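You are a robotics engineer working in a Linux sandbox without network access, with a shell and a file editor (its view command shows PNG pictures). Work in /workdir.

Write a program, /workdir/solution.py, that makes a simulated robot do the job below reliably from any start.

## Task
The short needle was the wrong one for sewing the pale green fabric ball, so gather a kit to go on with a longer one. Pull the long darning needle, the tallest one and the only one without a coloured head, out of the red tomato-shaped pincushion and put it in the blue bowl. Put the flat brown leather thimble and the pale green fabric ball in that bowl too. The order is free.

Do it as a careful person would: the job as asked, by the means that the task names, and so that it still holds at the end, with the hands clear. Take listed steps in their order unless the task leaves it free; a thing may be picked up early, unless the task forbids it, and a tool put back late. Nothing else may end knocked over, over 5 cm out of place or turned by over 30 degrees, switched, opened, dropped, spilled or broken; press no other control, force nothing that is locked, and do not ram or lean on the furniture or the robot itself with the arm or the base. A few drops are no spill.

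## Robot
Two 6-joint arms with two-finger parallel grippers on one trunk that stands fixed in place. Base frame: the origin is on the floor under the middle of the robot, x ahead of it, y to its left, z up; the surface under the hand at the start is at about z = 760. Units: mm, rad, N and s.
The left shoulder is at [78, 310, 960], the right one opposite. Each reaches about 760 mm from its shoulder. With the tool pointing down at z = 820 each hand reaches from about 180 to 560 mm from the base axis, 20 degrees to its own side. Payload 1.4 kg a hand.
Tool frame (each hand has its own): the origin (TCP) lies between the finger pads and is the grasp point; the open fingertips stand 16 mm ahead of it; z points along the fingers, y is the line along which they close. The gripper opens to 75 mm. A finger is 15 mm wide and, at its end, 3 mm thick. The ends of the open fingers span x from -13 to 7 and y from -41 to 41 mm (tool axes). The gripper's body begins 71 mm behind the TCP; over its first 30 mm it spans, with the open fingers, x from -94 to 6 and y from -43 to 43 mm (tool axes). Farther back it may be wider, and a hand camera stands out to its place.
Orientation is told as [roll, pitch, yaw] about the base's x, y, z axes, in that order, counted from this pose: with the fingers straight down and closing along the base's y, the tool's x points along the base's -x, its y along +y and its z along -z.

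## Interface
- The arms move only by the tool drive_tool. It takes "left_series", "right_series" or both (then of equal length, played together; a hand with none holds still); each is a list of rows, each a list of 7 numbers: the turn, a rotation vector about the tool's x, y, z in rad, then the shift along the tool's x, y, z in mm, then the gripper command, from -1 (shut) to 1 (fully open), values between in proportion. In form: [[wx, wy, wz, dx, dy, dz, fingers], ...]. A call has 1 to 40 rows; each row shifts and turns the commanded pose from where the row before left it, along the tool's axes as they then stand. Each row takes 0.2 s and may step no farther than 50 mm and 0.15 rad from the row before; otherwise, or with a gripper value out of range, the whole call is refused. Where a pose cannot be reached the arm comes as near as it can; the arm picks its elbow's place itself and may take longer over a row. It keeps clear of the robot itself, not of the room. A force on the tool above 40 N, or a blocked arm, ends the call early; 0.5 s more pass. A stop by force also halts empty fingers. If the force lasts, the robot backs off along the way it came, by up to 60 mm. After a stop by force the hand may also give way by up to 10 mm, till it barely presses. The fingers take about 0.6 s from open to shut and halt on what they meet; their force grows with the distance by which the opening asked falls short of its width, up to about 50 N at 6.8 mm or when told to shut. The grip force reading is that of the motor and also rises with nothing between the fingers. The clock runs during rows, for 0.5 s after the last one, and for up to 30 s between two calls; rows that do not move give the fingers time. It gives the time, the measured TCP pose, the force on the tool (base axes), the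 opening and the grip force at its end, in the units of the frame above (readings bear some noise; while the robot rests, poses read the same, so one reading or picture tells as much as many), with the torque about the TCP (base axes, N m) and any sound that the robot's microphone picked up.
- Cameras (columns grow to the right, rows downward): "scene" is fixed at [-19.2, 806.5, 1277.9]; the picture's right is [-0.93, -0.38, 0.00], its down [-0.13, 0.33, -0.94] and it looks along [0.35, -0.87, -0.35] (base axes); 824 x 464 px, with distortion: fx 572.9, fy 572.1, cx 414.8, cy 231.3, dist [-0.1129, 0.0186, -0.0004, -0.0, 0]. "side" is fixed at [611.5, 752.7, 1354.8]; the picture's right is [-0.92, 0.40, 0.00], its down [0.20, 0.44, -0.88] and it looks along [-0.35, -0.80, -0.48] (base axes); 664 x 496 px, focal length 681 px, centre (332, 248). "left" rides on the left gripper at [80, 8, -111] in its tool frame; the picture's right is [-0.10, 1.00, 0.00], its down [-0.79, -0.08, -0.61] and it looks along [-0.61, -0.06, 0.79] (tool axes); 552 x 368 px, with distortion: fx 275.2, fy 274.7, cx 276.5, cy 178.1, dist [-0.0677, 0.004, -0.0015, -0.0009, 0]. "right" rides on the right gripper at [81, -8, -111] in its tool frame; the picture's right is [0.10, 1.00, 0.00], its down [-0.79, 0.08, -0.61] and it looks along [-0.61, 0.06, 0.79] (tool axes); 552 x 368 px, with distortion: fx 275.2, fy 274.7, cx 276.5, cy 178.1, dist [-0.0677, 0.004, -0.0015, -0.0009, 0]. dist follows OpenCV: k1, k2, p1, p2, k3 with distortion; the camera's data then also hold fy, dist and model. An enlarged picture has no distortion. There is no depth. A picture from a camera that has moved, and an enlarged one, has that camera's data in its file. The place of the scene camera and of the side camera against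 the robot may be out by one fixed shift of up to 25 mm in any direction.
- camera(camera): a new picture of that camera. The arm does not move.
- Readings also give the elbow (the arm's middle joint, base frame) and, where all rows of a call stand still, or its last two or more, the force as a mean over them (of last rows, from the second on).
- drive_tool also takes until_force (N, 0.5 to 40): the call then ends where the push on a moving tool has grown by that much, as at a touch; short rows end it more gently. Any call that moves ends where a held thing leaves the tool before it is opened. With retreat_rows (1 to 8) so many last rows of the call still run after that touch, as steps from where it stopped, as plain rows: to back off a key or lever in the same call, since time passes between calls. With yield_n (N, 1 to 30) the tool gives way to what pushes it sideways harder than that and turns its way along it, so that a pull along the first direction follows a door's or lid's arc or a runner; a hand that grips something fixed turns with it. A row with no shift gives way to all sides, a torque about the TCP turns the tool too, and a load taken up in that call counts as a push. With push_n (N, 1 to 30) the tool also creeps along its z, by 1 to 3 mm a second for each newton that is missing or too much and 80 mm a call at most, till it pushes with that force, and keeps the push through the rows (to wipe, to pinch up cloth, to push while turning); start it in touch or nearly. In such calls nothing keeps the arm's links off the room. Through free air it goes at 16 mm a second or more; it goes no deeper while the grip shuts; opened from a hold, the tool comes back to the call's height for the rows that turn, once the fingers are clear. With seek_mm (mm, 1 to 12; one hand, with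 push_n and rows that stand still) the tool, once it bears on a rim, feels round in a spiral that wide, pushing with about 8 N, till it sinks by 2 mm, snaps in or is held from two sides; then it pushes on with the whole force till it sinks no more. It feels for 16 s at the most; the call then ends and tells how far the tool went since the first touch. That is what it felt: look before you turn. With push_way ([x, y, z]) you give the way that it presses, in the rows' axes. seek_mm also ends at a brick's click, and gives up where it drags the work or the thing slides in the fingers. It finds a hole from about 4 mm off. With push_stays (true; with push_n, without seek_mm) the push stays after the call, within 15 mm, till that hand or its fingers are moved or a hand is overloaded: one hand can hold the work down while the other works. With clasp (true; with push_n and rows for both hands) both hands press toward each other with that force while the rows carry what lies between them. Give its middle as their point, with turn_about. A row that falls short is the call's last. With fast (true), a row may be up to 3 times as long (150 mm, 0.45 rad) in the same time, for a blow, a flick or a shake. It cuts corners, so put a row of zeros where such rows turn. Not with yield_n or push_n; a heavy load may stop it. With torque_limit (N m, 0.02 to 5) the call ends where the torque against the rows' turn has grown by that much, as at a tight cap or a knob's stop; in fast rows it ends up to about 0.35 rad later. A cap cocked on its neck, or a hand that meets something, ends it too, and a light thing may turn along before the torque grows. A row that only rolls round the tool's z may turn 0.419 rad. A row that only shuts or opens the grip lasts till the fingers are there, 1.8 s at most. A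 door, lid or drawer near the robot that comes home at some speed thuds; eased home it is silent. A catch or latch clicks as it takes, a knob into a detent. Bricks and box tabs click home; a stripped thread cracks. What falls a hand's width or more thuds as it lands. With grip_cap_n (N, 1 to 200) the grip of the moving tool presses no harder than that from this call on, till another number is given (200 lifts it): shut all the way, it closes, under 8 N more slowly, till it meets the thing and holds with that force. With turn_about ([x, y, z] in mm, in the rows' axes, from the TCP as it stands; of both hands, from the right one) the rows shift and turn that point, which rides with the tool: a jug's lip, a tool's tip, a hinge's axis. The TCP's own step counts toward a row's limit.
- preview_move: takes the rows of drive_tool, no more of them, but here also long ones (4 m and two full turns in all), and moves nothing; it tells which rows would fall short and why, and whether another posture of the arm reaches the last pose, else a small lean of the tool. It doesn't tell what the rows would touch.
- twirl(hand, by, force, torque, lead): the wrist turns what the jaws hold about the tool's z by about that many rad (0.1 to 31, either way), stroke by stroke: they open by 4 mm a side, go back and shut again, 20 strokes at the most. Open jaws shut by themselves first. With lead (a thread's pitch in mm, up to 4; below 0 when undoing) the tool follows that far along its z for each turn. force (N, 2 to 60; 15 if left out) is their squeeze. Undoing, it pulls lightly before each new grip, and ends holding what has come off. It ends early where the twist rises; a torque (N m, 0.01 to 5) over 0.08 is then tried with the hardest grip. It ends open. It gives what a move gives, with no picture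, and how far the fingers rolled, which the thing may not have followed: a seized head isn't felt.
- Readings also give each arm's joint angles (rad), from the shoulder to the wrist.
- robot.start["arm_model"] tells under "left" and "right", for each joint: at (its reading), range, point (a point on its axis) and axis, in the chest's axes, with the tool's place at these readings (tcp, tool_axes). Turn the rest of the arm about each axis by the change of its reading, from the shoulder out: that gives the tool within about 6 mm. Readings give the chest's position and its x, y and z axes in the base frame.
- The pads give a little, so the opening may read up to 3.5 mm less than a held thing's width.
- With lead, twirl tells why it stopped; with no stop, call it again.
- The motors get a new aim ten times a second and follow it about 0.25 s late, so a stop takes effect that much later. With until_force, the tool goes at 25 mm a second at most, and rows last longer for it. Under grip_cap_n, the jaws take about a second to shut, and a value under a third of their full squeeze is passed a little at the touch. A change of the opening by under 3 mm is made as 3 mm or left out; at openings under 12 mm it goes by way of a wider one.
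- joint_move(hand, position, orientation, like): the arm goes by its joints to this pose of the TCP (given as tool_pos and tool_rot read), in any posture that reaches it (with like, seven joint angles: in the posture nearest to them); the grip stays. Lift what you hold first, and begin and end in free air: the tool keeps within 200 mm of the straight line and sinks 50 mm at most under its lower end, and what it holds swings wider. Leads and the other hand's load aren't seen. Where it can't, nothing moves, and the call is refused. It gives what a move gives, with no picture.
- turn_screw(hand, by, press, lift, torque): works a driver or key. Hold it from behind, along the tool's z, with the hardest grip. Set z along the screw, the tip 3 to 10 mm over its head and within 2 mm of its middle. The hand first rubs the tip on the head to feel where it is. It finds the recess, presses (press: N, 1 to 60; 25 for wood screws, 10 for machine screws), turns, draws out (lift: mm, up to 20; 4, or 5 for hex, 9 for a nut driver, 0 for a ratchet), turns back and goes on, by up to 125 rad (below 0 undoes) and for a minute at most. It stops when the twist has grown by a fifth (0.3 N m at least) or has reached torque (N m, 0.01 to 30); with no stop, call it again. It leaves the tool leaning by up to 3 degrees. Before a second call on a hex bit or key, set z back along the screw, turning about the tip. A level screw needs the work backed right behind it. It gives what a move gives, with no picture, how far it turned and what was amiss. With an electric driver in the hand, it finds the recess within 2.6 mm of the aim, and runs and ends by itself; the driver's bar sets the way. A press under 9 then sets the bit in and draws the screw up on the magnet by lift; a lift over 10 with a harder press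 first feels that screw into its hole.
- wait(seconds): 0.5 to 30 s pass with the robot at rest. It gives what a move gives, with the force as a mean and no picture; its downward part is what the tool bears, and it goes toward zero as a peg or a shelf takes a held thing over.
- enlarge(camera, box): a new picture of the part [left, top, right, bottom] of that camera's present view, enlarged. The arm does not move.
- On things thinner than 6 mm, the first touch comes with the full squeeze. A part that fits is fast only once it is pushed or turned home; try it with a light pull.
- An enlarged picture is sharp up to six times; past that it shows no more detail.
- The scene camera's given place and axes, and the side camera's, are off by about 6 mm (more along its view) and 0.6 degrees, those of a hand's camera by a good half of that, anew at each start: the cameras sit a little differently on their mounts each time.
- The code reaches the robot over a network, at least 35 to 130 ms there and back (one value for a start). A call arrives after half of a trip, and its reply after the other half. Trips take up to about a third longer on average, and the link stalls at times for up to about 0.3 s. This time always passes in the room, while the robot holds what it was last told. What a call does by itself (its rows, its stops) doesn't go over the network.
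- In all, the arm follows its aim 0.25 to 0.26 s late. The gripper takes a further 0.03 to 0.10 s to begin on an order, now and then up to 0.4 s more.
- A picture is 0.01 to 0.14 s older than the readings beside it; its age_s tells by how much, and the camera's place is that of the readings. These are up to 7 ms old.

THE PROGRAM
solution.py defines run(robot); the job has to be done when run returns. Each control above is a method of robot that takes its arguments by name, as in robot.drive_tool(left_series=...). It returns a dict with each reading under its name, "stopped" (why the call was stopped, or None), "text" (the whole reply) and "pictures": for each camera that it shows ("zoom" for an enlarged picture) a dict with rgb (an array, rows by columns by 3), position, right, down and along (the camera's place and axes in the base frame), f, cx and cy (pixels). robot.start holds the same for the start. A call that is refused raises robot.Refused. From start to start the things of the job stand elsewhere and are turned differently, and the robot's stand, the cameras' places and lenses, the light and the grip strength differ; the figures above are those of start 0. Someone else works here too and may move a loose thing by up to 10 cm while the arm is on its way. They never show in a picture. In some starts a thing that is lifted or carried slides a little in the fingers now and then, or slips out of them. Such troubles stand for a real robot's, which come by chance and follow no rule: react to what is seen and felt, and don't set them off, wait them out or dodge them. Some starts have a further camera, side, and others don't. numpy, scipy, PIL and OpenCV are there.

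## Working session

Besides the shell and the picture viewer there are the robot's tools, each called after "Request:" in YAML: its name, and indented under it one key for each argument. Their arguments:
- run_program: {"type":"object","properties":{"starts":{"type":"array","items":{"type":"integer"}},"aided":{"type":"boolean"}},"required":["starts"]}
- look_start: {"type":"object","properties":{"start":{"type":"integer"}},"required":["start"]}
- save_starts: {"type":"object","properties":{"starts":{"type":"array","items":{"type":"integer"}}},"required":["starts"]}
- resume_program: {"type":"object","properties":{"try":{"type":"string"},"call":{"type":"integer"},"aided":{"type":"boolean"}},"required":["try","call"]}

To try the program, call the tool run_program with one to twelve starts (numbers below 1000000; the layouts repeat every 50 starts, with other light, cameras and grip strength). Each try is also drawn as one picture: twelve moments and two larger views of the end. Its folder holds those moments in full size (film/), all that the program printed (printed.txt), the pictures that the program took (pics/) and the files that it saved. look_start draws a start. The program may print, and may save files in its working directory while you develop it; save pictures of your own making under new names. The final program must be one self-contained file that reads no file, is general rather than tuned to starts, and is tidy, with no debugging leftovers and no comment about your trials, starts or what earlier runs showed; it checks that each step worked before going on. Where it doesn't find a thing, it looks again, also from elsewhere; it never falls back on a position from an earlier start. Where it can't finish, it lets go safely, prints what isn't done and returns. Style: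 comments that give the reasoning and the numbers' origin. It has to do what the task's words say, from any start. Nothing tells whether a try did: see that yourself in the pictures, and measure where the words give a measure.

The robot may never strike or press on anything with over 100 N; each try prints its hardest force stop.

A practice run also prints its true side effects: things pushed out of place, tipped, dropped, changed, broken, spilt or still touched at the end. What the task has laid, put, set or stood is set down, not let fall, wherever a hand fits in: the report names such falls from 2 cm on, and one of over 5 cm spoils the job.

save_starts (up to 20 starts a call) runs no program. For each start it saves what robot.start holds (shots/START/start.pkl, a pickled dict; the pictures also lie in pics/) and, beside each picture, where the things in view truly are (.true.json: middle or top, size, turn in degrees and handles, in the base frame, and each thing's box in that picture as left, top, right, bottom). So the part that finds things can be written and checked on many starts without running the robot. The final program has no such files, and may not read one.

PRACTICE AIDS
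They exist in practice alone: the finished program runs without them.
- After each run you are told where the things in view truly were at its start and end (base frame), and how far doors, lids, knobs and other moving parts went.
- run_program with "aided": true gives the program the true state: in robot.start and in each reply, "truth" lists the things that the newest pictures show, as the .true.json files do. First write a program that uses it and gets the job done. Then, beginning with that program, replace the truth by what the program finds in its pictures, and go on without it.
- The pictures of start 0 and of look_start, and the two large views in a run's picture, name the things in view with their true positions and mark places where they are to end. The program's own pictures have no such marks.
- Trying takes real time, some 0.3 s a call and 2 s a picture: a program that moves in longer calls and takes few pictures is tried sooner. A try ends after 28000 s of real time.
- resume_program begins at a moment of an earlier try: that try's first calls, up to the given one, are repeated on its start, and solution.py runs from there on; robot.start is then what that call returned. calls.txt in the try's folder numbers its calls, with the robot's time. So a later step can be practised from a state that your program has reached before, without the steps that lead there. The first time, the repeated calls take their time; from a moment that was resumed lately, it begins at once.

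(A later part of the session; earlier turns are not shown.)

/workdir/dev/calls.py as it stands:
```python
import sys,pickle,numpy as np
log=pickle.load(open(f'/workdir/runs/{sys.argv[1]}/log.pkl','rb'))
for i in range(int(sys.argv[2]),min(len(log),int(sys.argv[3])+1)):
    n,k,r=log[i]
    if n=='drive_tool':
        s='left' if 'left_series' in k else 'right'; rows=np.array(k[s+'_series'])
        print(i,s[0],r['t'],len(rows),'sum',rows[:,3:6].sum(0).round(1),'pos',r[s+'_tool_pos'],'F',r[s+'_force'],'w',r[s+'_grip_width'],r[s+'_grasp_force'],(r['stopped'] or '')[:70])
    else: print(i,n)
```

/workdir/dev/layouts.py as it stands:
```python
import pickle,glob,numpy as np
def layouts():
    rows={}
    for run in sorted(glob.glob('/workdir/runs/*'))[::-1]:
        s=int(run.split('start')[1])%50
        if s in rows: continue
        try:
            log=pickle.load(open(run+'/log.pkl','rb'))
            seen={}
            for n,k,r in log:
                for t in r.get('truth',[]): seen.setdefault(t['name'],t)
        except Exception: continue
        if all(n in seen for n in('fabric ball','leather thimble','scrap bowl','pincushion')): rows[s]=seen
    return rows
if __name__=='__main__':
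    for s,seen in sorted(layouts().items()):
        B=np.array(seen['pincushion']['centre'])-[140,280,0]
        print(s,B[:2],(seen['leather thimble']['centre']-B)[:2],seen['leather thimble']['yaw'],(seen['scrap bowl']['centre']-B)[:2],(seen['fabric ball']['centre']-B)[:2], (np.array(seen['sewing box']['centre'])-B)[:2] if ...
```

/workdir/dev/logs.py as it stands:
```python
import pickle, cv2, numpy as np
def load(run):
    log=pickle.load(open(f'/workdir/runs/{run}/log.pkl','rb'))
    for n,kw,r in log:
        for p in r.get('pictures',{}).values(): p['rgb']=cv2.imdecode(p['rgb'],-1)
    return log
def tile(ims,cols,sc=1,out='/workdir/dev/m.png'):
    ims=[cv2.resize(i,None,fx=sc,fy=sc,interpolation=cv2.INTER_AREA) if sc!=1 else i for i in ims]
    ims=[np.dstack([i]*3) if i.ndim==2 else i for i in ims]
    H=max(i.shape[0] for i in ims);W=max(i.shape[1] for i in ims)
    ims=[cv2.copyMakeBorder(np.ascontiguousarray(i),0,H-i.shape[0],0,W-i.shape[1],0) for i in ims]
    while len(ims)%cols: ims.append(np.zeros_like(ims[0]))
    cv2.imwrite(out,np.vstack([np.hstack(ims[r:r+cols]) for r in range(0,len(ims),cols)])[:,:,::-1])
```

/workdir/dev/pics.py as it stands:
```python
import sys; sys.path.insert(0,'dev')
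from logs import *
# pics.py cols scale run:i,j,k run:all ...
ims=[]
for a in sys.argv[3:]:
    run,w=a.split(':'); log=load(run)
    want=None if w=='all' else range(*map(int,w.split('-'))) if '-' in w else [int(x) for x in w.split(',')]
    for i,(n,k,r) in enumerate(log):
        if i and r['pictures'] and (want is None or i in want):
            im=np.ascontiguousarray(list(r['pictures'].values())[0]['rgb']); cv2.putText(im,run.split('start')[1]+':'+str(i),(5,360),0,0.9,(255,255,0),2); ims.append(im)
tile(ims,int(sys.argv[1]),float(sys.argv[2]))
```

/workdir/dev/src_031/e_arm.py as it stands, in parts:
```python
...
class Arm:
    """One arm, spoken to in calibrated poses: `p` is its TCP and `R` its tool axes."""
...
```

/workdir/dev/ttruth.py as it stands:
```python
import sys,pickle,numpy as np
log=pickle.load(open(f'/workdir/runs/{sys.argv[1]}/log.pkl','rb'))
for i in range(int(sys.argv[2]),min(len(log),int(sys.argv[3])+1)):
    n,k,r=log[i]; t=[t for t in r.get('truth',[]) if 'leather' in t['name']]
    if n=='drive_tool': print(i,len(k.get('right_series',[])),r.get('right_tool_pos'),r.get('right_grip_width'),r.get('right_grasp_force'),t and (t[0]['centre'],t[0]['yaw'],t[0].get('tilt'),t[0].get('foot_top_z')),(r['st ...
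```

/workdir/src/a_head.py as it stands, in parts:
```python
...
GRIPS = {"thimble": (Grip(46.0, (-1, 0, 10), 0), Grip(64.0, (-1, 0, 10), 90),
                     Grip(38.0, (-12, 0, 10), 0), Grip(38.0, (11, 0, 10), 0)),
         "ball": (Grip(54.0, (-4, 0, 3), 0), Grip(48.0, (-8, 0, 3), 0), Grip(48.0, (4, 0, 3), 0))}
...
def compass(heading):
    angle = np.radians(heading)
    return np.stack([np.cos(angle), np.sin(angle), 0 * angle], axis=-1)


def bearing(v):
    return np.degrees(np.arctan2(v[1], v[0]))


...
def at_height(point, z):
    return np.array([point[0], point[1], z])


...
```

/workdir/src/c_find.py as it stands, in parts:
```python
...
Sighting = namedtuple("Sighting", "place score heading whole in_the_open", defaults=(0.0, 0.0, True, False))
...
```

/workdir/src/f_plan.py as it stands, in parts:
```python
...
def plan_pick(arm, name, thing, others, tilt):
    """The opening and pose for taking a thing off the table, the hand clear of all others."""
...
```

Request:
run_program:
  starts: [63,69,73,76]
  aided: true

```text
start 63: the program ran to its end; ended at 179 s after 123 calls; force stops 0; side effects: none; picture: runs/035_start63/film.png
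truly, at the start (base frame, mm): scrap bowl middle [393.0, 28.0, 782.0], turned 104.0 degrees; leather thimble middle [459.0, -110.0, 766.0], turned -2.0 degrees; fabric ball middle [380.0, -130.0, 775.0], turned -90.0 degrees; pot of finished beads middle [630.0, 465.0, 790.0], turned 10.0 degrees; pincushion middle [520.0, 150.0, 782.0], turned 90.0 degrees; finished fabric bead middle [630.0, 465.0, 777.0], turned -90.0 degrees; finished fabric bead middle [630.0, 436.0, 777.0], turned -90.0 degrees; finished fabric bead middle [630.0, 493.0, 777.0], turned -90.0 degrees
truly, at the end (base frame, mm): long darning needle middle [533.0, 169.0, 811.0], turned -124.0 degrees; scrap bowl middle [464.0, 1.0, 782.0], turned 106.0 degrees; leather thimble middle [419.0, -48.0, 766.0], turned 99.0 degrees; fabric ball middle [380.0, -130.0, 775.0], turned -90.0 degrees; glass-headed pin middle [516.0, 127.0, 802.0], turned 81.0 degrees; glass-headed pin middle [502.0, 140.0, 804.0], turned 30.0 degrees; glass-headed pin middle [534.0, 135.0, 804.0], turned 133.0 degrees; glass-headed pin middle [498.0, 159.0, 802.0], turned -21.0 degrees; pincushion middle [520.0, 150.0, 782.0], turned 90.0 degrees; glass-headed pin middle [514.0, 169.0, 804.0], turned -73.0 degrees; glass-headed pin middle [543.0, 152.0, 802.0], turned -176.0 degrees; small thread reel middle [602.0, -246.0, 785.0], turned -90.0 degrees; stray fabric scrap middle [684.0, -9.0, 766.0], its own corners [[678.0, 5.0, 766.0], [677.0, -17.0, 766.0], [689.0, -18.0, 766.0], [690.0, -7.0, 766.0]], 100% lying open; fabric scrap middle [730.0, -76.0, 766.0], its own corners [[727.0, -71.0, 766.0], [725.0, -81.0, 766.0], [732.0, -84.0, 766.0], [735.0, -70.0, 767.0]], 100% lying open; fabric scrap middle [735.0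, -81.0, 766.0], its own corners [[733.0, -77.0, 767.0], [731.0, -85.0, 766.0], [737.0, -86.0, 766.0], [739.0, -77.0, 766.0]], 100% lying open; fabric scrap middle [738.0, -64.0, 766.0], its own corners [[735.0, -60.0, 766.0], [735.0, -69.0, 766.0], [740.0, -68.0, 766.0], [742.0, -59.0, 766.0]], 100% lying open
truly, parts that move: sewing box lid turns from 0 (shut) to 93 (open) degrees: -0 at the start, -0 to -0 on the way, -0 at the end; bail of the pot of finished beads turns from 0 (shut) to 165 (open) degrees: -0 at the start, -0 to -0 on the way, -0 at the end

start 69: the program ran to its end; ended at 144 s after 99 calls; force stops 0; side effects: none; picture: runs/035_start69/film.png
truly, at the start (base frame, mm): scrap bowl middle [437.0, -16.0, 782.0], turned 157.0 degrees; leather thimble middle [368.0, -225.0, 766.0], turned 113.0 degrees; fabric ball middle [380.0, -130.0, 775.0], turned -90.0 degrees; pot of finished beads middle [630.0, 465.0, 790.0], turned 10.0 degrees; finished fabric bead middle [630.0, 436.0, 777.0], turned -90.0 degrees; finished fabric bead middle [630.0, 465.0, 777.0], turned -90.0 degrees; finished fabric bead middle [630.0, 493.0, 777.0], turned -90.0 degrees; pincushion middle [520.0, 150.0, 782.0], turned 90.0 degrees; finished fabric bead middle [655.0, 451.0, 777.0], turned -90.0 degrees; finished fabric bead middle [655.0, 479.0, 777.0], turned -90.0 degrees; bail of the pot of finished beads middle [680.0, 474.0, 822.0], turned to -0.0 degrees (shut 0.0, open 165.0)
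truly, at the end (base frame, mm): scrap bowl middle [437.0, -16.0, 782.0], turned 157.0 degrees; leather thimble middle [405.0, -86.0, 783.0], turned -102.0 degrees; fabric ball middle [380.0, -130.0, 775.0], turned -90.0 degrees; threaded needle middle [379.0, -138.0, 781.0], turned 83.0 degrees; pincushion middle [520.0, 150.0, 782.0], turned 90.0 degrees; stray fabric scrap middle [684.0, -9.0, 766.0], its own corners [[678.0, 5.0, 766.0], [677.0, -17.0, 766.0], [689.0, -18.0, 766.0], [690.0, -7.0, 766.0]], 100% lying open; sewing box lid middle [692.0, -281.0, 813.0], turned to -0.0 degrees (shut 0.0, open 93.0); fabric scrap middle [730.0, -76.0, 766.0], its own corners [[727.0, -71.0, 766.0], [725.0, -81.0, 766.0], [732.0, -84.0, 766.0], [735.0, -70.0, 767.0]], 100% lying open; sewing box middle [692.0, -281.0, 785.0], turned -91.0 degrees; fabric scrap middle [745.0, -74.0, 766.0], its own corners [[736.0, -69.0, 767.0], [734.0, -78.0, 766.0], [753.0, -79.0, 766.0], [759.0, -70.0, 766.0]], 100% lying open; fabric scrap middle [749.0, -81.0, 766.0], its own corners [[744.0, -78.0, 766.0], [744.0, -85.0, 766.0], [754.0, -85.0, 766.0], [755.0, -77.0, 766.0]], 100% lying open; fabric scrap middle [748.0, -58.0, 766.0], its own corners [[743.0, -57.0, 766.0], [743.0, -62.0, 766.0], [753.0, -62.0, 766.0], [752.0, -52.0, 766.0]], 100% lying open; fabric scrap middle [749.0, -66.0, 766.0], its own corners [[740.0, -61.0, 766.0], [737.0, -71.0, 766.0], [760.0, -72.0, 766.0], [760.0, -60.0, 766.0]], 100% lying open; fabric scrap middle [752.0, -37.0, 766.0], its own corners [[749.0, -30.0, 766.0], [748.0, -42.0, 766.0], [758.0, -40.0, 766.0], [758.0, -40.0, 766.0]], 100% lying open; fabric scrap middle [757.0, -36.0, 766.0], its own corners [[753.0, -33.0, 766.0], [756.0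, -40.0, 766.0], [762.0, -39.0, 767.0], [759.0, -34.0, 766.0]], 100% lying open; fabric scrap middle [762.0, -52.0, 766.0], its own corners [[759.0, -39.0, 766.0], [758.0, -61.0, 766.0], [762.0, -62.0, 766.0], [770.0, -43.0, 767.0]], 100% lying open
truly, parts that move: bail of the pot of finished beads turns from 0 (shut) to 165 (open) degrees: -0 at the start, -0 to -0 on the way, -0 at the end; sewing box lid turns from 0 (shut) to 93 (open) degrees: -0 at the start, -0 to -0 on the way, -0 at the end

start 73: the program ran to its end; ended at 277 s after 175 calls; force stops 0; side effects: leather thimble was let fall 4 cm into its place; picture: runs/035_start73/film.png
truly, at the start (base frame, mm): scrap bowl middle [326.0, 58.0, 782.0], turned 145.0 degrees; leather thimble middle [410.0, -194.0, 766.0], turned 59.0 degrees; fabric ball middle [380.0, -80.0, 775.0], turned -90.0 degrees; pot of finished beads middle [630.0, 515.0, 790.0], turned 10.0 degrees; pincushion middle [520.0, 200.0, 782.0], turned 90.0 degrees; finished fabric bead middle [630.0, 515.0, 777.0], turned -90.0 degrees; finished fabric bead middle [630.0, 543.0, 777.0], turned -90.0 degrees; sewing box lid middle [692.0, -231.0, 813.0], turned to -0.0 degrees (shut 0.0, open 93.0)
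truly, at the end (base frame, mm): long darning needle middle [533.0, 219.0, 811.0], turned -124.0 degrees; scrap bowl middle [326.0, 58.0, 782.0], turned 145.0 degrees; leather thimble middle [300.0, 0.0, 766.0], turned -50.0 degrees; fabric ball middle [380.0, -80.0, 775.0], turned -90.0 degrees; threaded needle middle [379.0, -88.0, 781.0], turned 83.0 degrees; glass-headed pin middle [502.0, 190.0, 804.0], turned 30.0 degrees; glass-headed pin middle [516.0, 177.0, 802.0], turned 81.0 degrees; glass-headed pin middle [498.0, 209.0, 802.0], turned -21.0 degrees; glass-headed pin middle [534.0, 185.0, 804.0], turned 133.0 degrees; pincushion middle [520.0, 200.0, 782.0], turned 90.0 degrees; glass-headed pin middle [543.0, 202.0, 802.0], turned -176.0 degrees; stray fabric scrap middle [684.0, 41.0, 766.0], its own corners [[678.0, 55.0, 766.0], [677.0, 33.0, 766.0], [689.0, 32.0, 766.0], [690.0, 43.0, 766.0]], 100% lying open; pot of finished beads middle [630.0, 515.0, 790.0], turned 10.0 degrees
truly, parts that move: sewing box lid turns from 0 (shut) to 93 (open) degrees: -0 at the start, -0 to -0 on the way, -0 at the end; top drawer of the notions chest slides from 0 (shut) to 140 (open) mm: 0 at the start, 0 to 0 on the way, 0 at the end; lid of the recipe box turns from 0 (shut) to 110 (open) degrees: -0 at the start, -0 to -0 on the way, -0 at the end; second drawer of the notions chest slides from 0 (shut) to 140 (open) mm: 0 at the start, 0 to 0 on the way, 0 at the end; third drawer of the notions chest slides from 0 (shut) to 140 (open) mm: 0 at the start, 0 to 0 on the way, 0 at the end

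start 76: the program ran to its end; ended at 203 s after 146 calls; force stops 0; side effects: thimble was dropped, not set down; leather thimble was let fall 7 cm into its place; picture: runs/035_start76/film.png
truly, at the start (base frame, mm): scrap bowl middle [527.0, 58.0, 782.0], turned -47.0 degrees; leather thimble middle [531.0, -60.0, 766.0], turned -171.0 degrees; fabric ball middle [430.0, -80.0, 775.0], turned -90.0 degrees
truly, at the end (base frame, mm): long darning needle middle [583.0, 219.0, 811.0], turned -124.0 degrees; scrap bowl middle [527.0, 58.0, 782.0], turned -47.0 degrees; leather thimble middle [509.0, -5.0, 766.0], turned 161.0 degrees; fabric ball middle [430.0, -80.0, 775.0], turned -90.0 degrees; glass-headed pin middle [566.0, 177.0, 802.0], turned 81.0 degrees; glass-headed pin middle [552.0, 190.0, 804.0], turned 30.0 degrees; glass-headed pin middle [584.0, 185.0, 804.0], turned 133.0 degrees; glass-headed pin middle [548.0, 208.0, 802.0], turned -21.0 degrees; small thread reel middle [652.0, -196.0, 785.0], turned -90.0 degrees; pincushion middle [570.0, 200.0, 782.0], turned 90.0 degrees; glass-headed pin middle [593.0, 202.0, 802.0], turned -176.0 degrees; glass-headed pin middle [564.0, 219.0, 804.0], turned -73.0 degrees; stray fabric scrap middle [734.0, 41.0, 766.0], its own corners [[728.0, 55.0, 766.0], [727.0, 33.0, 766.0], [739.0, 32.0, 766.0], [740.0, 43.0, 766.0]], 100% lying open; fabric scrap middle [780.0, -26.0, 766.0], its own corners [[777.0, -21.0, 766.0], [775.0, -31.0, 766.0], [782.0, -34.0, 766.0], [785.0, -20.0, 767.0]], 100% lying open; fabric scrap middle [795.0, -24.0, 766.0], its own corners [[786.0, -19.0, 767.0], [784.0, -28.0, 766.0], [803.0, -29.0, 766.0], [809.0, -20.0, 766.0]], 100% lying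 open; sewing box lid middle [742.0, -231.0, 813.0], turned to -0.0 degrees (shut 0.0, open 93.0)
truly, parts that move: sewing box lid turns from 0 (shut) to 93 (open) degrees: -0 at the start, -0 to -0 on the way, -0 at the end
```

```bash
cd /workdir && grep -hE 'EXP' runs/035_*/notes.txt | cut -c1-200
```

```text
[46] EXP thimble r 153 az -64 rel 62 tilt 0 -> width 18.40 bowl moved 0.00 thimble 10 (46.00 (-1 0 10) 0) heading -4.93 tilt 5.00
[73] EXP thimble r 81 az -106 rel 55 tilt 0 TROUBLE the fingers did not close on the thimble bowl moved 75.96
[99] EXP thimble r 74 az -159 rel 16 tilt 0 -> width 19.10 bowl moved 0.00 thimble 10 (38.00 (-12 0 10) 0) heading 3.34 tilt 35.00
[108] EXP thimble r 67 az -133 rel 52 tilt 0 TROUBLE the hand cannot get at the thimble bowl moved 0.00
[111] EXP thimble r 67 az -133 rel 52 tilt 0 TROUBLE the hand cannot get at the thimble bowl moved 0.00
[114] EXP thimble r 67 az -133 rel 52 tilt 0 TROUBLE the hand cannot get at the thimble bowl moved 0.00
[117] EXP thimble r 67 az -133 rel 52 tilt 0 TROUBLE the hand cannot get at the thimble bowl moved 0.00
[120] EXP thimble r 67 az -133 rel 52 tilt 0 TROUBLE the hand cannot get at the thimble bowl moved 0.00
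[123] EXP thimble r 67 az -133 rel 52 tilt 0 TROUBLE the hand cannot get at the thimble bowl moved 0.00
[35] EXP thimble r 220 az -108 rel 41 tilt 0 -> width 18.60 bowl moved 0.00 thimble 10 (46.00 (-1 0 10) 0) heading -61.28 tilt 0.00
[48] EXP thimble r 77 az -115 rel 13 tilt 66 TROUBLE the thimble is no longer where it was bowl moved 0.00
[56] EXP thimble r 77 az -115 rel 13 tilt 66 TROUBLE the thimble is no longer where it was bowl moved 0.00
[64] EXP thimble r 77 az -115 rel 13 tilt 66 TROUBLE the thimble is no longer where it was bowl moved 0.00
[72] EXP thimble r 77 az -115 rel 13 tilt 66 TROUBLE the thimble is no longer where it was bowl moved 0.00
[76] EXP thimble r 77 az -115 rel 13 tilt 66 TROUBLE the hand cannot get at the thimble bowl moved 0.00
[83] EXP thimble r 77 az -115 rel 13 tilt 66 TROUBLE the thimble is no longer where it was bowl moved 0.00
[91] EXP thimble r 77 az -115 rel 13 tilt 66 TROUBLE the thimble is no longer where it was bowl moved 0.00
[99] EXP thimble r 77 az -115 rel 13 tilt 66 TROUBLE the thimble is no longer where it was bowl moved 0.00
[48] EXP thimble r 266 az -72 rel 49 tilt 0 -> width 18.40 bowl moved 0.00 thimble 10 (46.00 (-1 0 10) 0) heading 57.18 tilt 0.00
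[61] EXP thimble r 75 az -69 rel 25 tilt 0 TROUBLE the thimble is no longer where it was bowl moved 0.00
[69] EXP thimble r 75 az -69 rel 25 tilt 0 TROUBLE the thimble is no longer where it was bowl moved 0.00
[77] EXP thimble r 75 az -69 rel 25 tilt 0 TROUBLE the thimble is no longer where it was bowl moved 0.00
[103] EXP thimble r 75 az -69 rel 25 tilt 0 -> width 18.80 bowl moved 0.00 thimble 10 (46.00 (-1 0 10) 0) heading 109.72 tilt 40.00
[133] EXP thimble r 74 az -71 rel 1 tilt 0 -> width 19.20 bowl moved 0.00 thimble 10 (38.00 (-12 0 10) 0) heading 110.09 tilt 30.00
[163] EXP thimble r 80 az -122 rel 63 tilt 0 -> width 38.40 bowl moved 0.00 thimble 10 (64.00 (-1 0 10) 90) heading 62.78 tilt 30.00
[172] EXP thimble r 64 az -114 rel 64 tilt 0 TROUBLE the hand cannot get at the thimble bowl moved 0.00
[175] EXP thimble r 64 az -114 rel 64 tilt 0 TROUBLE the hand cannot get at the thimble bowl moved 0.00
[63] EXP thimble r 118 az -88 rel 83 tilt 0 -> width 18.60 bowl moved 0.00 thimble 10 (46.00 (-1 0 10) 0) heading 7.32 tilt 25.00
[96] EXP thimble r 73 az -104 rel 87 tilt 0 -> width 37.40 bowl moved 0.00 thimble 10 (64.00 (-1 0 10) 90) heading 78.04 tilt 40.00
[127] EXP thimble r 72 az -84 rel 86 tilt 0 TROUBLE stopped in row 4 (right hand): the held thing left the tool; bowl moved 0.00
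[131] EXP thimble r 67 az -100 rel 87 tilt 0 TROUBLE the hand cannot get at the thimble bowl moved 0.00
[134] EXP thimble r 66 az -106 rel 87 tilt 0 TROUBLE the hand cannot get at the thimble bowl moved 0.00
[137] EXP thimble r 66 az -106 rel 87 tilt 0 TROUBLE the hand cannot get at the thimble bowl moved 0.00
[140] EXP thimble r 66 az -106 rel 87 tilt 0 TROUBLE the hand cannot get at the thimble bowl moved 0.00
[143] EXP thimble r 66 az -106 rel 87 tilt 0 TROUBLE the hand cannot get at the thimble bowl moved 0.00
[146] EXP thimble r 66 az -106 rel 87 tilt 0 TROUBLE the hand cannot get at the thimble bowl moved 0.00
```

```bash
cd /workdir && grep -E '^\[(5[0-9]|6[0-9]|7[0-3])\]' runs/035_start63/notes.txt | grep -v step | cut -c1-200; grep -E '^\[(4[0-9])\]' runs/035_start69/notes.txt | cut -c1-200;  grep -E '^\[(5[0-9]|6[01])\]' runs/035_start73/notes.txt | cut -c1-200; python3 dev/pics.py 3 0.8 035_start63:55-74 035_start69:40-50 035_start73:55-63
```

```text
[55] sight thimble (([374.9 -54.4 766. ] 0.90 22.12 True))
[55] sight ball (([ 385.7 -135.2  775.5] 0.96 0.00 True))
[55] sight pincushion ()
[55] sight bowl (([399.5  24.8 803. ] 0.96 0.00 True))
[55] tilt thimble 20
[55] plan pick thimble 10 (64.00 (-1 0 10) 90) heading 87.95 tilt 35.00
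[59] sight thimble (([375.3 -58.4 766. ] 0.81 13.34 True))
[59] sight ball ()
[59] sight pincushion ()
[59] sight bowl (([466.5  -9.5 803. ] 0.73 0.00 True))
[63] sight thimble (([375.3 -59.9 766. ] 0.64 12.03 True))
[63] centre thimble wander -0.07 roll 0.09 aside -0.13 along 1.23 44.60
[71] touch thimble [-1.   1.1 -4.2]
[72] grip thimble 0.00 28.20 [-0.4  0.9 -0.2]
[73] EXP thimble r 81 az -106 rel 55 tilt 0 TROUBLE the fingers did not close on the thimble bowl moved 75.96
[44] sight thimble (([412.8 -75.1 766. ] 0.49 -125.06 True) ([ 381.9 -103.1  766. ] 0.08 242.50 True))
[44] sight ball (([ 380.9 -131.8  775.5] 1.13 0.00 True))
[44] sight bowl (([435.9 -16.4 803. ] 0.93 0.00 True))
[44] sight pincushion ()
[44] tilt thimble 20
[44] plan pick thimble 4 (38.00 (-12 0 10) 0) heading 67.53 tilt 40.00
[48] sight thimble ()
[48] EXP thimble r 77 az -115 rel 13 tilt 66 TROUBLE the thimble is no longer where it was bowl moved 0.00
[57] sight thimble (([357.4  -8.4 766. ] 0.87 89.34 True))
[57] sight bowl (([330.5  61.4 803. ] 0.96 0.00 True))
[57] sight pincushion ()
[57] sight ball (([384.6 -78.5 775.5] 1.00 0.00 True))
[57] tilt thimble 20
[57] plan pick thimble 10 (46.00 (-1 0 10) 0) heading -70.55 tilt 0.00
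[61] sight thimble (([362.3 -20.  766. ] 0.11 -156.32 True))
[61] EXP thimble r 75 az -69 rel 25 tilt 0 TROUBLE the thimble is no longer where it was bowl moved 0.00
```

View /workdir/dev/m.png

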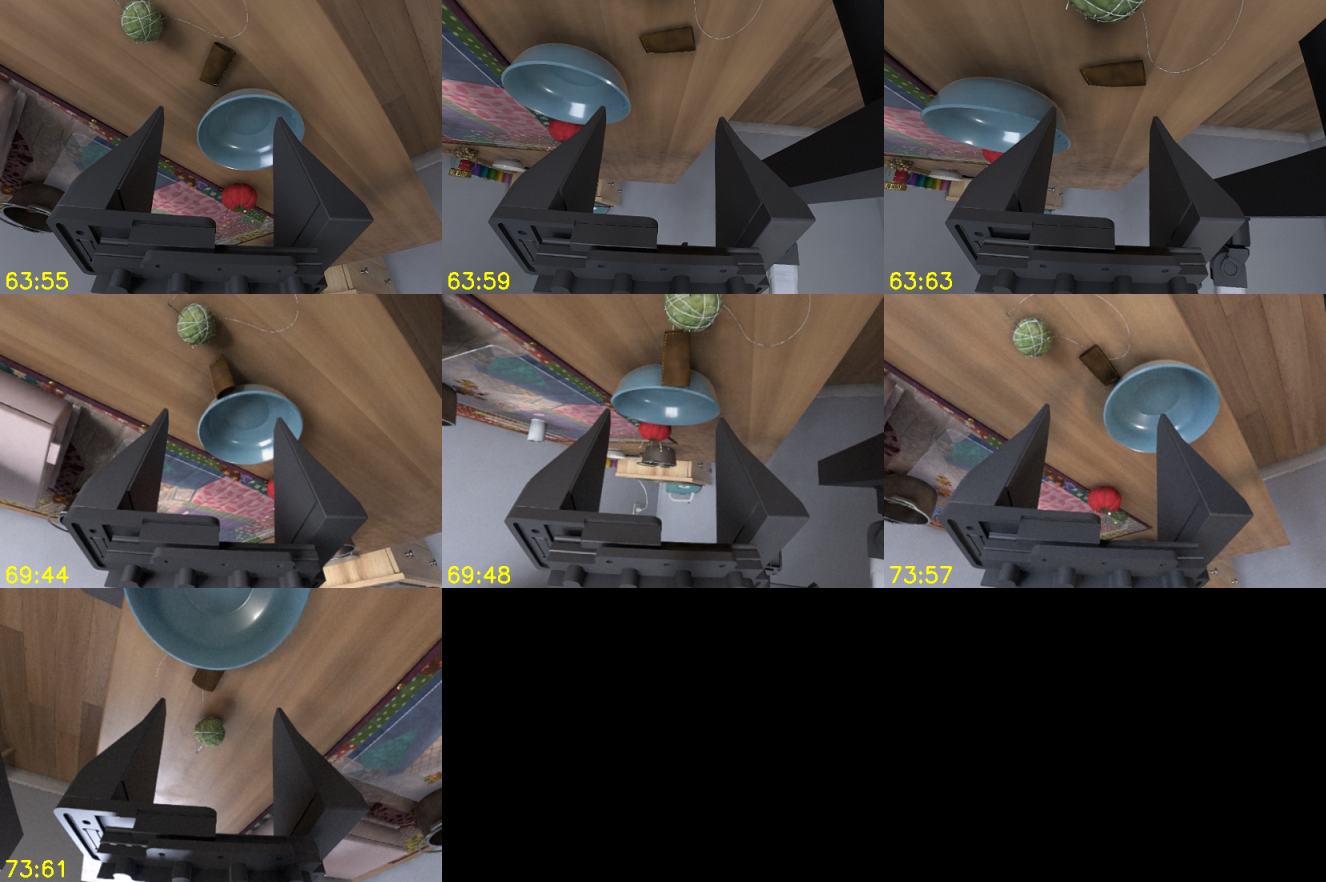

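```bash
cd /workdir && python3 dev/ttruth.py 035_start63 55 100; python3 dev/calls.py 035_start63 60 74 | cut -c1-150;  python3 dev/ttruth.py 035_start76 112 128; grep -E '^\[(7[4-9]|8[0-9])\]' runs/035_start63/notes.txt | grep -v step | cut -c1-200
```

```text
56 13 [374.6, -80.2, 872.8] 74.9 0.0 ([370.0, -50.0, 766.0], 19.0, 0, [760.0, 773.0]) 
57 3 [375.1, -79.0, 855.9] 74.9 0.0 ([370.0, -50.0, 766.0], 19.0, 0, [760.0, 773.0]) 
60 4 [374.1, -78.8, 854.5] 64.1 0.2 ([370.0, -50.0, 766.0], 19.0, 0, [760.0, 773.0]) 
61 6 [377.9, -64.3, 810.0] 64.1 0.1 ([370.0, -50.0, 766.0], 19.0, 0, [760.0, 773.0]) 
64 2 [377.7, -64.2, 809.9] 64.1 0.2 ([370.0, -50.0, 766.0], 19.0, 0, [760.0, 773.0]) 
65 4 [374.1, -64.5, 795.0] 64.1 0.1 ([370.0, -50.0, 766.0], 19.0, 0, [760.0, 773.0]) 
66 3 [375.1, -63.5, 786.3] 64.1 0.2 ([370.0, -50.0, 766.0], 19.0, 0, [760.0, 773.0]) 
67 3 [374.1, -63.8, 777.4] 64.1 0.1 ([370.0, -50.0, 766.0], 19.0, 0, [760.0, 773.0]) 
68 3 [374.3, -64.4, 771.8] 64.1 0.1 ([370.0, -50.0, 766.0], 19.0, 0, [760.0, 773.0]) 
69 3 [374.1, -64.1, 771.7] 64.1 0.0 ([370.0, -50.0, 766.0], 19.0, 0, [760.0, 773.0]) 
70 3 [374.2, -63.9, 771.4] 63.4 0.1 ([370.0, -50.0, 766.0], 19.0, 0, [760.0, 773.0]) 
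71 4 [374.2, -63.9, 772.2] 64.1 0.1 ([370.0, -50.0, 766.0], 19.0, 0, [760.0, 773.0]) 
72 4 [374.8, -64.1, 772.0] 0.0 28.2 ([395.0, -26.0, 766.0], 5.0, 0, [760.0, 773.0]) 
73 4 [360.3, -65.2, 774.8] 63.4 0.0 ([395.0, -26.0, 766.0], 5.0, 0, [760.0, 773.0]) 
74 6 [357.6, -65.1, 869.6] 63.7 0.0 ([395.0, -26.0, 766.0], 5.0, 0, [760.0, 773.0]) 
75 13 [378.1, -39.6, 892.7] 74.9 0.1 ([395.0, -26.0, 766.0], 5.0, 0, [760.0, 773.0]) 
78 11 [365.4, -32.9, 871.8] 74.9 0.1 ([395.0, -26.0, 766.0], 5.0, 0, [760.0, 773.0]) 
79 3 [367.2, -30.5, 856.2] 74.9 0.0 ([395.0, -26.0, 766.0], 5.0, 0, [760.0, 773.0]) 
82 4 [366.9, -31.1, 852.9] 38.9 0.1 ([395.0, -26.0, 766.0], 5.0, 0, [760.0, 773.0]) 
83 6 [382.2, -30.2, 808.7] 38.9 0.1 ([395.0, -26.0, 766.0], 5.0, 0, [760.0, 773.0]) 
86 2 [380.0, -31.5, 805.0] 38.9 0.0 ([395.0, -26.0, 766.0], 5.0, 0, [760.0, 773.0]) 
87 3 [378.9, -28.7, 795.8] 38.9 0.1 ([395.0, -26.0, 766.0], 5.0, 0, [760.0, 773.0]) 
88 2 [379.7, -29.2, 794.3] 38.9 0.2 ([395.0, -26.0, 766.0], 5.0, 0, [760.0, 773.0]) 
89 3 [381.2, -27.0, 787.5] 38.9 0.0 ([395.0, -26.0, 766.0], 5.0, 0, [760.0, 773.0]) 
90 3 [382.6, -25.4, 781.1] 38.9 0.0 ([395.0, -26.0, 766.0], 5.0, 0, [760.0, 773.0]) 
91 3 [382.9, -24.3, 775.4] 38.9 0.0 ([395.0, -26.0, 766.0], 5.0, 0, [760.0, 773.0]) 
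92 3 [383.4, -24.6, 775.1] 38.5 0.0 ([395.0, -26.0, 766.0], 5.0, 0, [760.0, 773.0]) 
93 3 [384.2, -24.8, 774.8] 38.5 0.2 ([395.0, -26.0, 766.0], 5.0, 0, [760.0, 773.0]) 
94 4 [384.1, -25.0, 775.3] 38.9 0.1 ([395.0, -26.0, 766.0], 5.0, 0, [760.0, 773.0]) 
95 4 [384.3, -23.5, 774.8] 19.1 17.9 ([399.0, -18.0, 766.0], 3.0, 1, [760.0, 773.0]) 
96 5 [369.6, -30.5, 779.6] 19.1 18.2 ([385.0, -26.0, 770.0], 3.0, 1, [763.0, 776.0]) 
97 9 [368.0, -31.5, 846.2] 19.1 17.7 ([382.0, -26.0, 836.0], 3.0, 1, [829.0, 842.0]) 
100 2 [367.8, -31.9, 867.4] 19.1 17.9 ([382.0, -26.0, 857.0], 3.0, 1, [850.0, 863.0]) 
60 r 89.6 4 sum [0. 0. 0.] pos [374.1, -78.8, 854.5] F [-1.2, 0.4, 0.5] w 64.1 0.2 
61 r 91.5 6 sum [11.7 -2.6 47.9] pos [377.9, -64.3, 810.0] F [0.2, 0.0, 1.7] w 64.1 0.1 
62 wait
63 camera
64 r 94.0 2 sum [ 0.  -0.1 -0. ] pos [377.7, -64.2, 809.9] F [0.4, -0.8, 1.8] w 64.1 0.2 
65 r 95.5 4 sum [ 8.8  1.9 12.8] pos [374.1, -64.5, 795.0] F [-0.2, -1.4, 2.1] w 64.1 0.1 
66 r 96.7 3 sum [ 4.2 -0.3  6.8] pos [375.1, -63.5, 786.3] F [0.4, -0.4, 1.6] w 64.1 0.2 
67 r 98.0 3 sum [ 4.2 -0.3  6.8] pos [374.1, -63.8, 777.4] F [0.8, -1.2, 1.5] w 64.1 0.1 
68 r 99.2 3 sum [ 4.2 -0.3  6.8] pos [374.3, -64.4, 771.8] F [-2.0, -2.1, 4.5] w 64.1 0.1 
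69 r 100.4 3 sum [ 4.2 -0.3  6.8] pos [374.1, -64.1, 771.7] F [-2.4, -2.4, 8.5] w 64.1 0.0 
70 r 101.7 3 sum [ 4.2 -0.3  6.8] pos [374.2, -63.9, 771.4] F [-4.9, -2.5, 14.8] w 63.4 0.1 
71 r 103.2 4 sum [ -9.6   0.7 -15.7] pos [374.2, -63.9, 772.2] F [-0.7, -1.4, 2.9] w 64.1 0.1 
72 r 107.6 4 sum [0. 0. 0.] pos [374.8, -64.1, 772.0] F [-0.1, -1.1, 1.0] w 0.0 28.2 
73 r 109.4 4 sum [0. 0. 0.] pos [360.3, -65.2, 774.8] F [-2.9, -1.3, 6.3] w 63.4 0.0 
74 r 111.3 6 sum [-56.4  16.3 -91.2] pos [357.6, -65.1, 869.6] F [1.6, 0.7, -2.9] w 63.7 0.0 
112 7 [527.9, -33.1, 820.2] 63.5 0.0 ([535.0, -14.0, 766.0], -178.0, 0, [760.0, 773.0]) 
115 2 [524.5, -32.4, 813.3] 63.5 0.1 ([535.0, -14.0, 766.0], -178.0, 0, [760.0, 773.0]) 
116 4 [528.1, -29.8, 804.0] 63.5 0.2 ([535.0, -14.0, 766.0], -178.0, 0, [760.0, 773.0]) 
117 2 [532.3, -27.4, 801.9] 63.5 0.1 ([535.0, -14.0, 766.0], -178.0, 0, [760.0, 773.0]) 
118 2 [530.4, -27.6, 799.7] 63.5 0.0 ([535.0, -14.0, 766.0], -178.0, 0, [760.0, 773.0]) 
119 2 [527.3, -27.6, 797.1] 63.5 0.0 ([535.0, -14.0, 766.0], -178.0, 0, [760.0, 773.0]) 
120 3 [529.3, -27.7, 795.5] 63.5 0.1 ([535.0, -14.0, 766.0], -178.0, 0, [760.0, 773.0]) 
121 3 [529.2, -27.5, 790.9] 63.5 0.1 ([535.0, -14.0, 766.0], -178.0, 0, [760.0, 773.0]) 
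122 3 [529.8, -26.6, 784.0] 63.5 0.0 ([535.0, -14.0, 766.0], -178.0, 0, [760.0, 773.0]) 
123 3 [529.6, -26.4, 782.8] 63.6 0.2 ([535.0, -14.0, 766.0], -178.0, 0, [760.0, 773.0]) 
124 3 [529.8, -26.7, 781.8] 63.6 1.2 ([535.0, -14.0, 766.0], -178.0, 0, [760.0, 773.0]) 
125 4 [529.5, -26.6, 783.1] 63.5 0.2 ([535.0, -14.0, 766.0], -178.0, 0, [760.0, 773.0]) 
126 4 [528.6, -25.2, 782.8] 37.4 14.9 ([530.0, -11.0, 766.0], -178.0, 1, [760.0, 773.0]) 
127 4 [526.3, -29.2, 782.4] 19.3 0.0 ([515.0, -8.0, 766.0], 167.0, 0, [760.0, 773.0]) stopped in row 4 (right hand): the held 
128 6 [525.8, -29.3, 875.7] 0.0 24.5 ([509.0, -5.0, 766.0], 161.0, 0, [760.0, 773.0]) 
[77] sight thimble (([400.5 -30.7 766. ] 0.94 5.33 True))
[77] sight ball ()
[77] sight pincushion ()
[77] sight bowl (([471.   -3.8 803. ] 0.94 0.00 True))
[77] tilt thimble 32
[77] plan pick thimble 10 (38.00 (-12 0 10) 0) heading 3.34 tilt 35.00
[81] sight thimble (([396.2 -31.3 766. ] 0.50 2.06 True))
[81] sight ball (([ 381.5 -133.8  775.5] 1.07 0.00 True))
[81] sight pincushion ()
[81] sight bowl (([467.6  -6.9 803. ] 0.48 0.00 True))
[85] sight thimble (([395.3 -29.9 766. ] 0.32 -170.94 True))
[85] centre thimble wander 1.45 roll -1.88 aside 2.85 along 0.60 44.20
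```

```bash
cd /workdir && cat dev/stat.py | head -30; for d in runs/02[4-9]_* runs/03[0-2]_*; do echo "$(basename $d): $(grep -h TROUBLE $d/notes.txt | cut -c1-70 | tr '\n' ';')"; done | grep TROUBLE; ls -d runs/02[4-9]_* runs/03[0-2]_* | wc -l
```

```text
import sys,glob,pickle,re,numpy as np
# stat.py globs: bowl/cushion moves, troubles
for run in sorted(sum((glob.glob('/workdir/runs/'+g) for g in sys.argv[1:]),[])):
    try: log=pickle.load(open(run+'/log.pkl','rb'))
    except Exception: continue
    N=open(run+'/notes.txt').read(); out=[]
    for name in ('scrap bowl','pincushion'):
        T=[t for n,k,r in log for t in r.get('truth',[]) if t['name']==name]
        if T: out.append('%s %4.1f mm %3.0f deg tilt %2.0f'%(name[-4:],np.linalg.norm(np.array(T[-1]['centre'])-T[0]['centre']),(T[-1]['yaw']-T[0]['yaw']+180)%360-180,max(t.get('tilt',0) for t in T)))
    m=re.search(r'\[(\d+)\] down needle.*middle z (\S+)',N)
    if m:
        T=[t for t in log[int(m.group(1))][2].get('truth',[]) if 'darning' in t['name']]
        if T: out.append('needle z %s (believed %s) %s'%(T[0]['centre'][2],m.group(2),T[0].get('foot_top_z')))
    print(run[14:].ljust(13),' | '.join(out),re.findall(r'TROUBLE (.{0,50})',N))
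028_start28: [84] TROUBLE thimble the thimble is not in the fingers;
028_start54: [82] TROUBLE thimble the thimble is not in the fingers;[83] TROUBLE thimble stopped in row 1 (right hand): the held thing lef;
030_start54: [85] TROUBLE thimble the thimble is not in the fingers;
031_start58: [97] TROUBLE thimble the fingers did not close on the thimble;[120] TROUBLE thimble the fingers did not close on the thimble;[161] TROUBLE thimble the fingers did not close on the thimble;[200] TROUBLE thimble the fingers did not close on the thimble;[223] TROUBLE thimble the fingers did not close on the thimble;[247] TROUBLE thimble the fingers did not close on the thimble;[353] TROUBLE thimble the fingers did not close on the thimble;[376] TROUBLE thimble the fingers did not close on the thimble;[400] TROUBLE thimble the fingers did not close on the thimble;[422] TROUBLE thimble the fingers did not close on the thimble;[443] TROUBLE thimble the fingers did not close on the thimble;[465] TROUBLE thimble the fingers did not close on the thimble;
032_start72: [82] TROUBLE thimble the thimble is not in the fingers;[152] TROUBLE thimble the bowl is nowhere to be seen;[179] TROUBLE thimble the thimble is not in the fingers;[237] TROUBLE thimble the thimble is not in the fingers;[261] TROUBLE thimble the thimble is not in the fingers;[291] TROUBLE thimble the thimble is not in the fingers;[353] TROUBLE ball the bowl is nowhere to be seen;[397] TROUBLE ball the bowl is nowhere to be seen;[488] TROUBLE thimble the bowl is nowhere to be seen;[572] TROUBLE thimble the bowl is nowhere to be seen;[632] TROUBLE ball the bowl is nowhere to be seen;[673] TROUBLE ball the bowl is nowhere to be seen;
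44
```

```bash
cd /workdir && cat dev/rv.py | head -20; cat > dev/t_pick3.py <<'E'
from rv import *
import rv, types, sys
from layouts import layouts
log=load('032_start72'); robot=types.SimpleNamespace(start=log[0][2])
arm=Arm(robot,'right')
got=[]
def note(*a):
    if a[0]=='plan pick': got.append(a)
rv.note=note
rng=np.random.default_rng(0); L=list(layouts().values())
print([int(T['scrap bowl']['centre'][0]-T['fabric ball']['centre'][0]) for T in L])
from collections import Counter
for lo,hi in ((58,70),(70,85),(85,100)):
  C=Counter()
  for k in range(30):
    T=L[k]; b=at_height(T['scrap bowl']['centre'],803)*1.0
    az=bearing(np.array(T['leather thimble']['centre'])-b)+rng.uniform(-30,30); r=rng.uniform(lo,hi); h=rng.uniform(0,180)
    if r-23*abs(np.cos(np.radians(az-h)))<42: h=az+rng.uniform(60,120)
    th=Sighting(at_height(b+r*compass(az),766),1,h)
    things={'bowl':Sighting(b-38*compass(az)),'ball':Sighting(np.array(T['fabric ball']['centre'])),'pincushion':Sighting(np.array(T['pincushion']['centre']))}
    got.clear(); p=plan_pick(arm,'thimble',th,things,20)
    C['None' if p is None else 'm%d g%d'%(got[0][2],GRIPS['thimble'].index(got[0][3]))]+=1
  print(lo,hi,dict(C))
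E
cd dev && time python3 t_pick3.py
```

```text
import sys,glob,time; sys.path.insert(0,'/workdir/dev')
from logs import *
for f in sorted(glob.glob('/workdir/src/[a-z]_*.py')): exec(compile(open(f).read(),f,'exec'))
def note(*a): pass
np.set_printoptions(suppress=True,precision=1,linewidth=200)
def run_views(run):
    log=load(run); out={}
    for i,d in pickle.load(open(f'/workdir/runs/{run}/views.pkl','rb')):
        v=View.__new__(View); v.__dict__.update(d); v.rgb=np.ascontiguousarray(list(log[i][2]['pictures'].values())[0]['rgb'])
        v.truth={t['name']:t for t in log[i][2].get('truth',[])}; v.zoom=log[i][0]=='enlarge'; v.side=log[i][1]['camera']; out[i]=v
    return log,out
[97, -54, 57, 13, 28, -21, 58, 28, -16, -3, 59, 63, -53, -46, 8, 99, 16, -3, -13, -59, 9, -21, -22, 94, 2, 5, 13, -21, -27, 109]
58 70 {'m10 g1': 8, 'm10 g0': 22}
70 85 {'m10 g0': 29, 'm10 g1': 1}
85 100 {'m10 g0': 29, 'm10 g1': 1}
real	0m10.342s
user	0m9.419s
sys	0m0.391s
```

```bash
cd /workdir/dev && sed -i 's/^from collections import Counter/from collections import Counter\nif len(sys.argv)>1: GRIPS["thimble"]=eval(sys.argv[1])/' t_pick3.py && python3 t_pick3.py '(Grip(46.0,(-1,0,10),0),Grip(38.0,(-1,0,10),0))' | tail -3 & cd /workdir/dev && sleep 1 && python3 t_pick3.py '(Grip(46.0,(-1,0,10),0),Grip(38.0, (-12, 0, 10), 0), Grip(38.0, (11, 0, 10), 0))' | tail -3; wait
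```

```text
58 70 {'m10 g1': 6, 'm10 g0': 22, 'm4 g0': 2}
70 85 {'m10 g0': 29, 'm4 g1': 1}
85 100 {'m10 g0': 29, 'm10 g1': 1}
58 70 {'m10 g1': 7, 'm10 g0': 22, 'm10 g2': 1}
70 85 {'m10 g0': 29, 'm10 g1': 1}
85 100 {'m10 g0': 29, 'm10 g1': 1}
```

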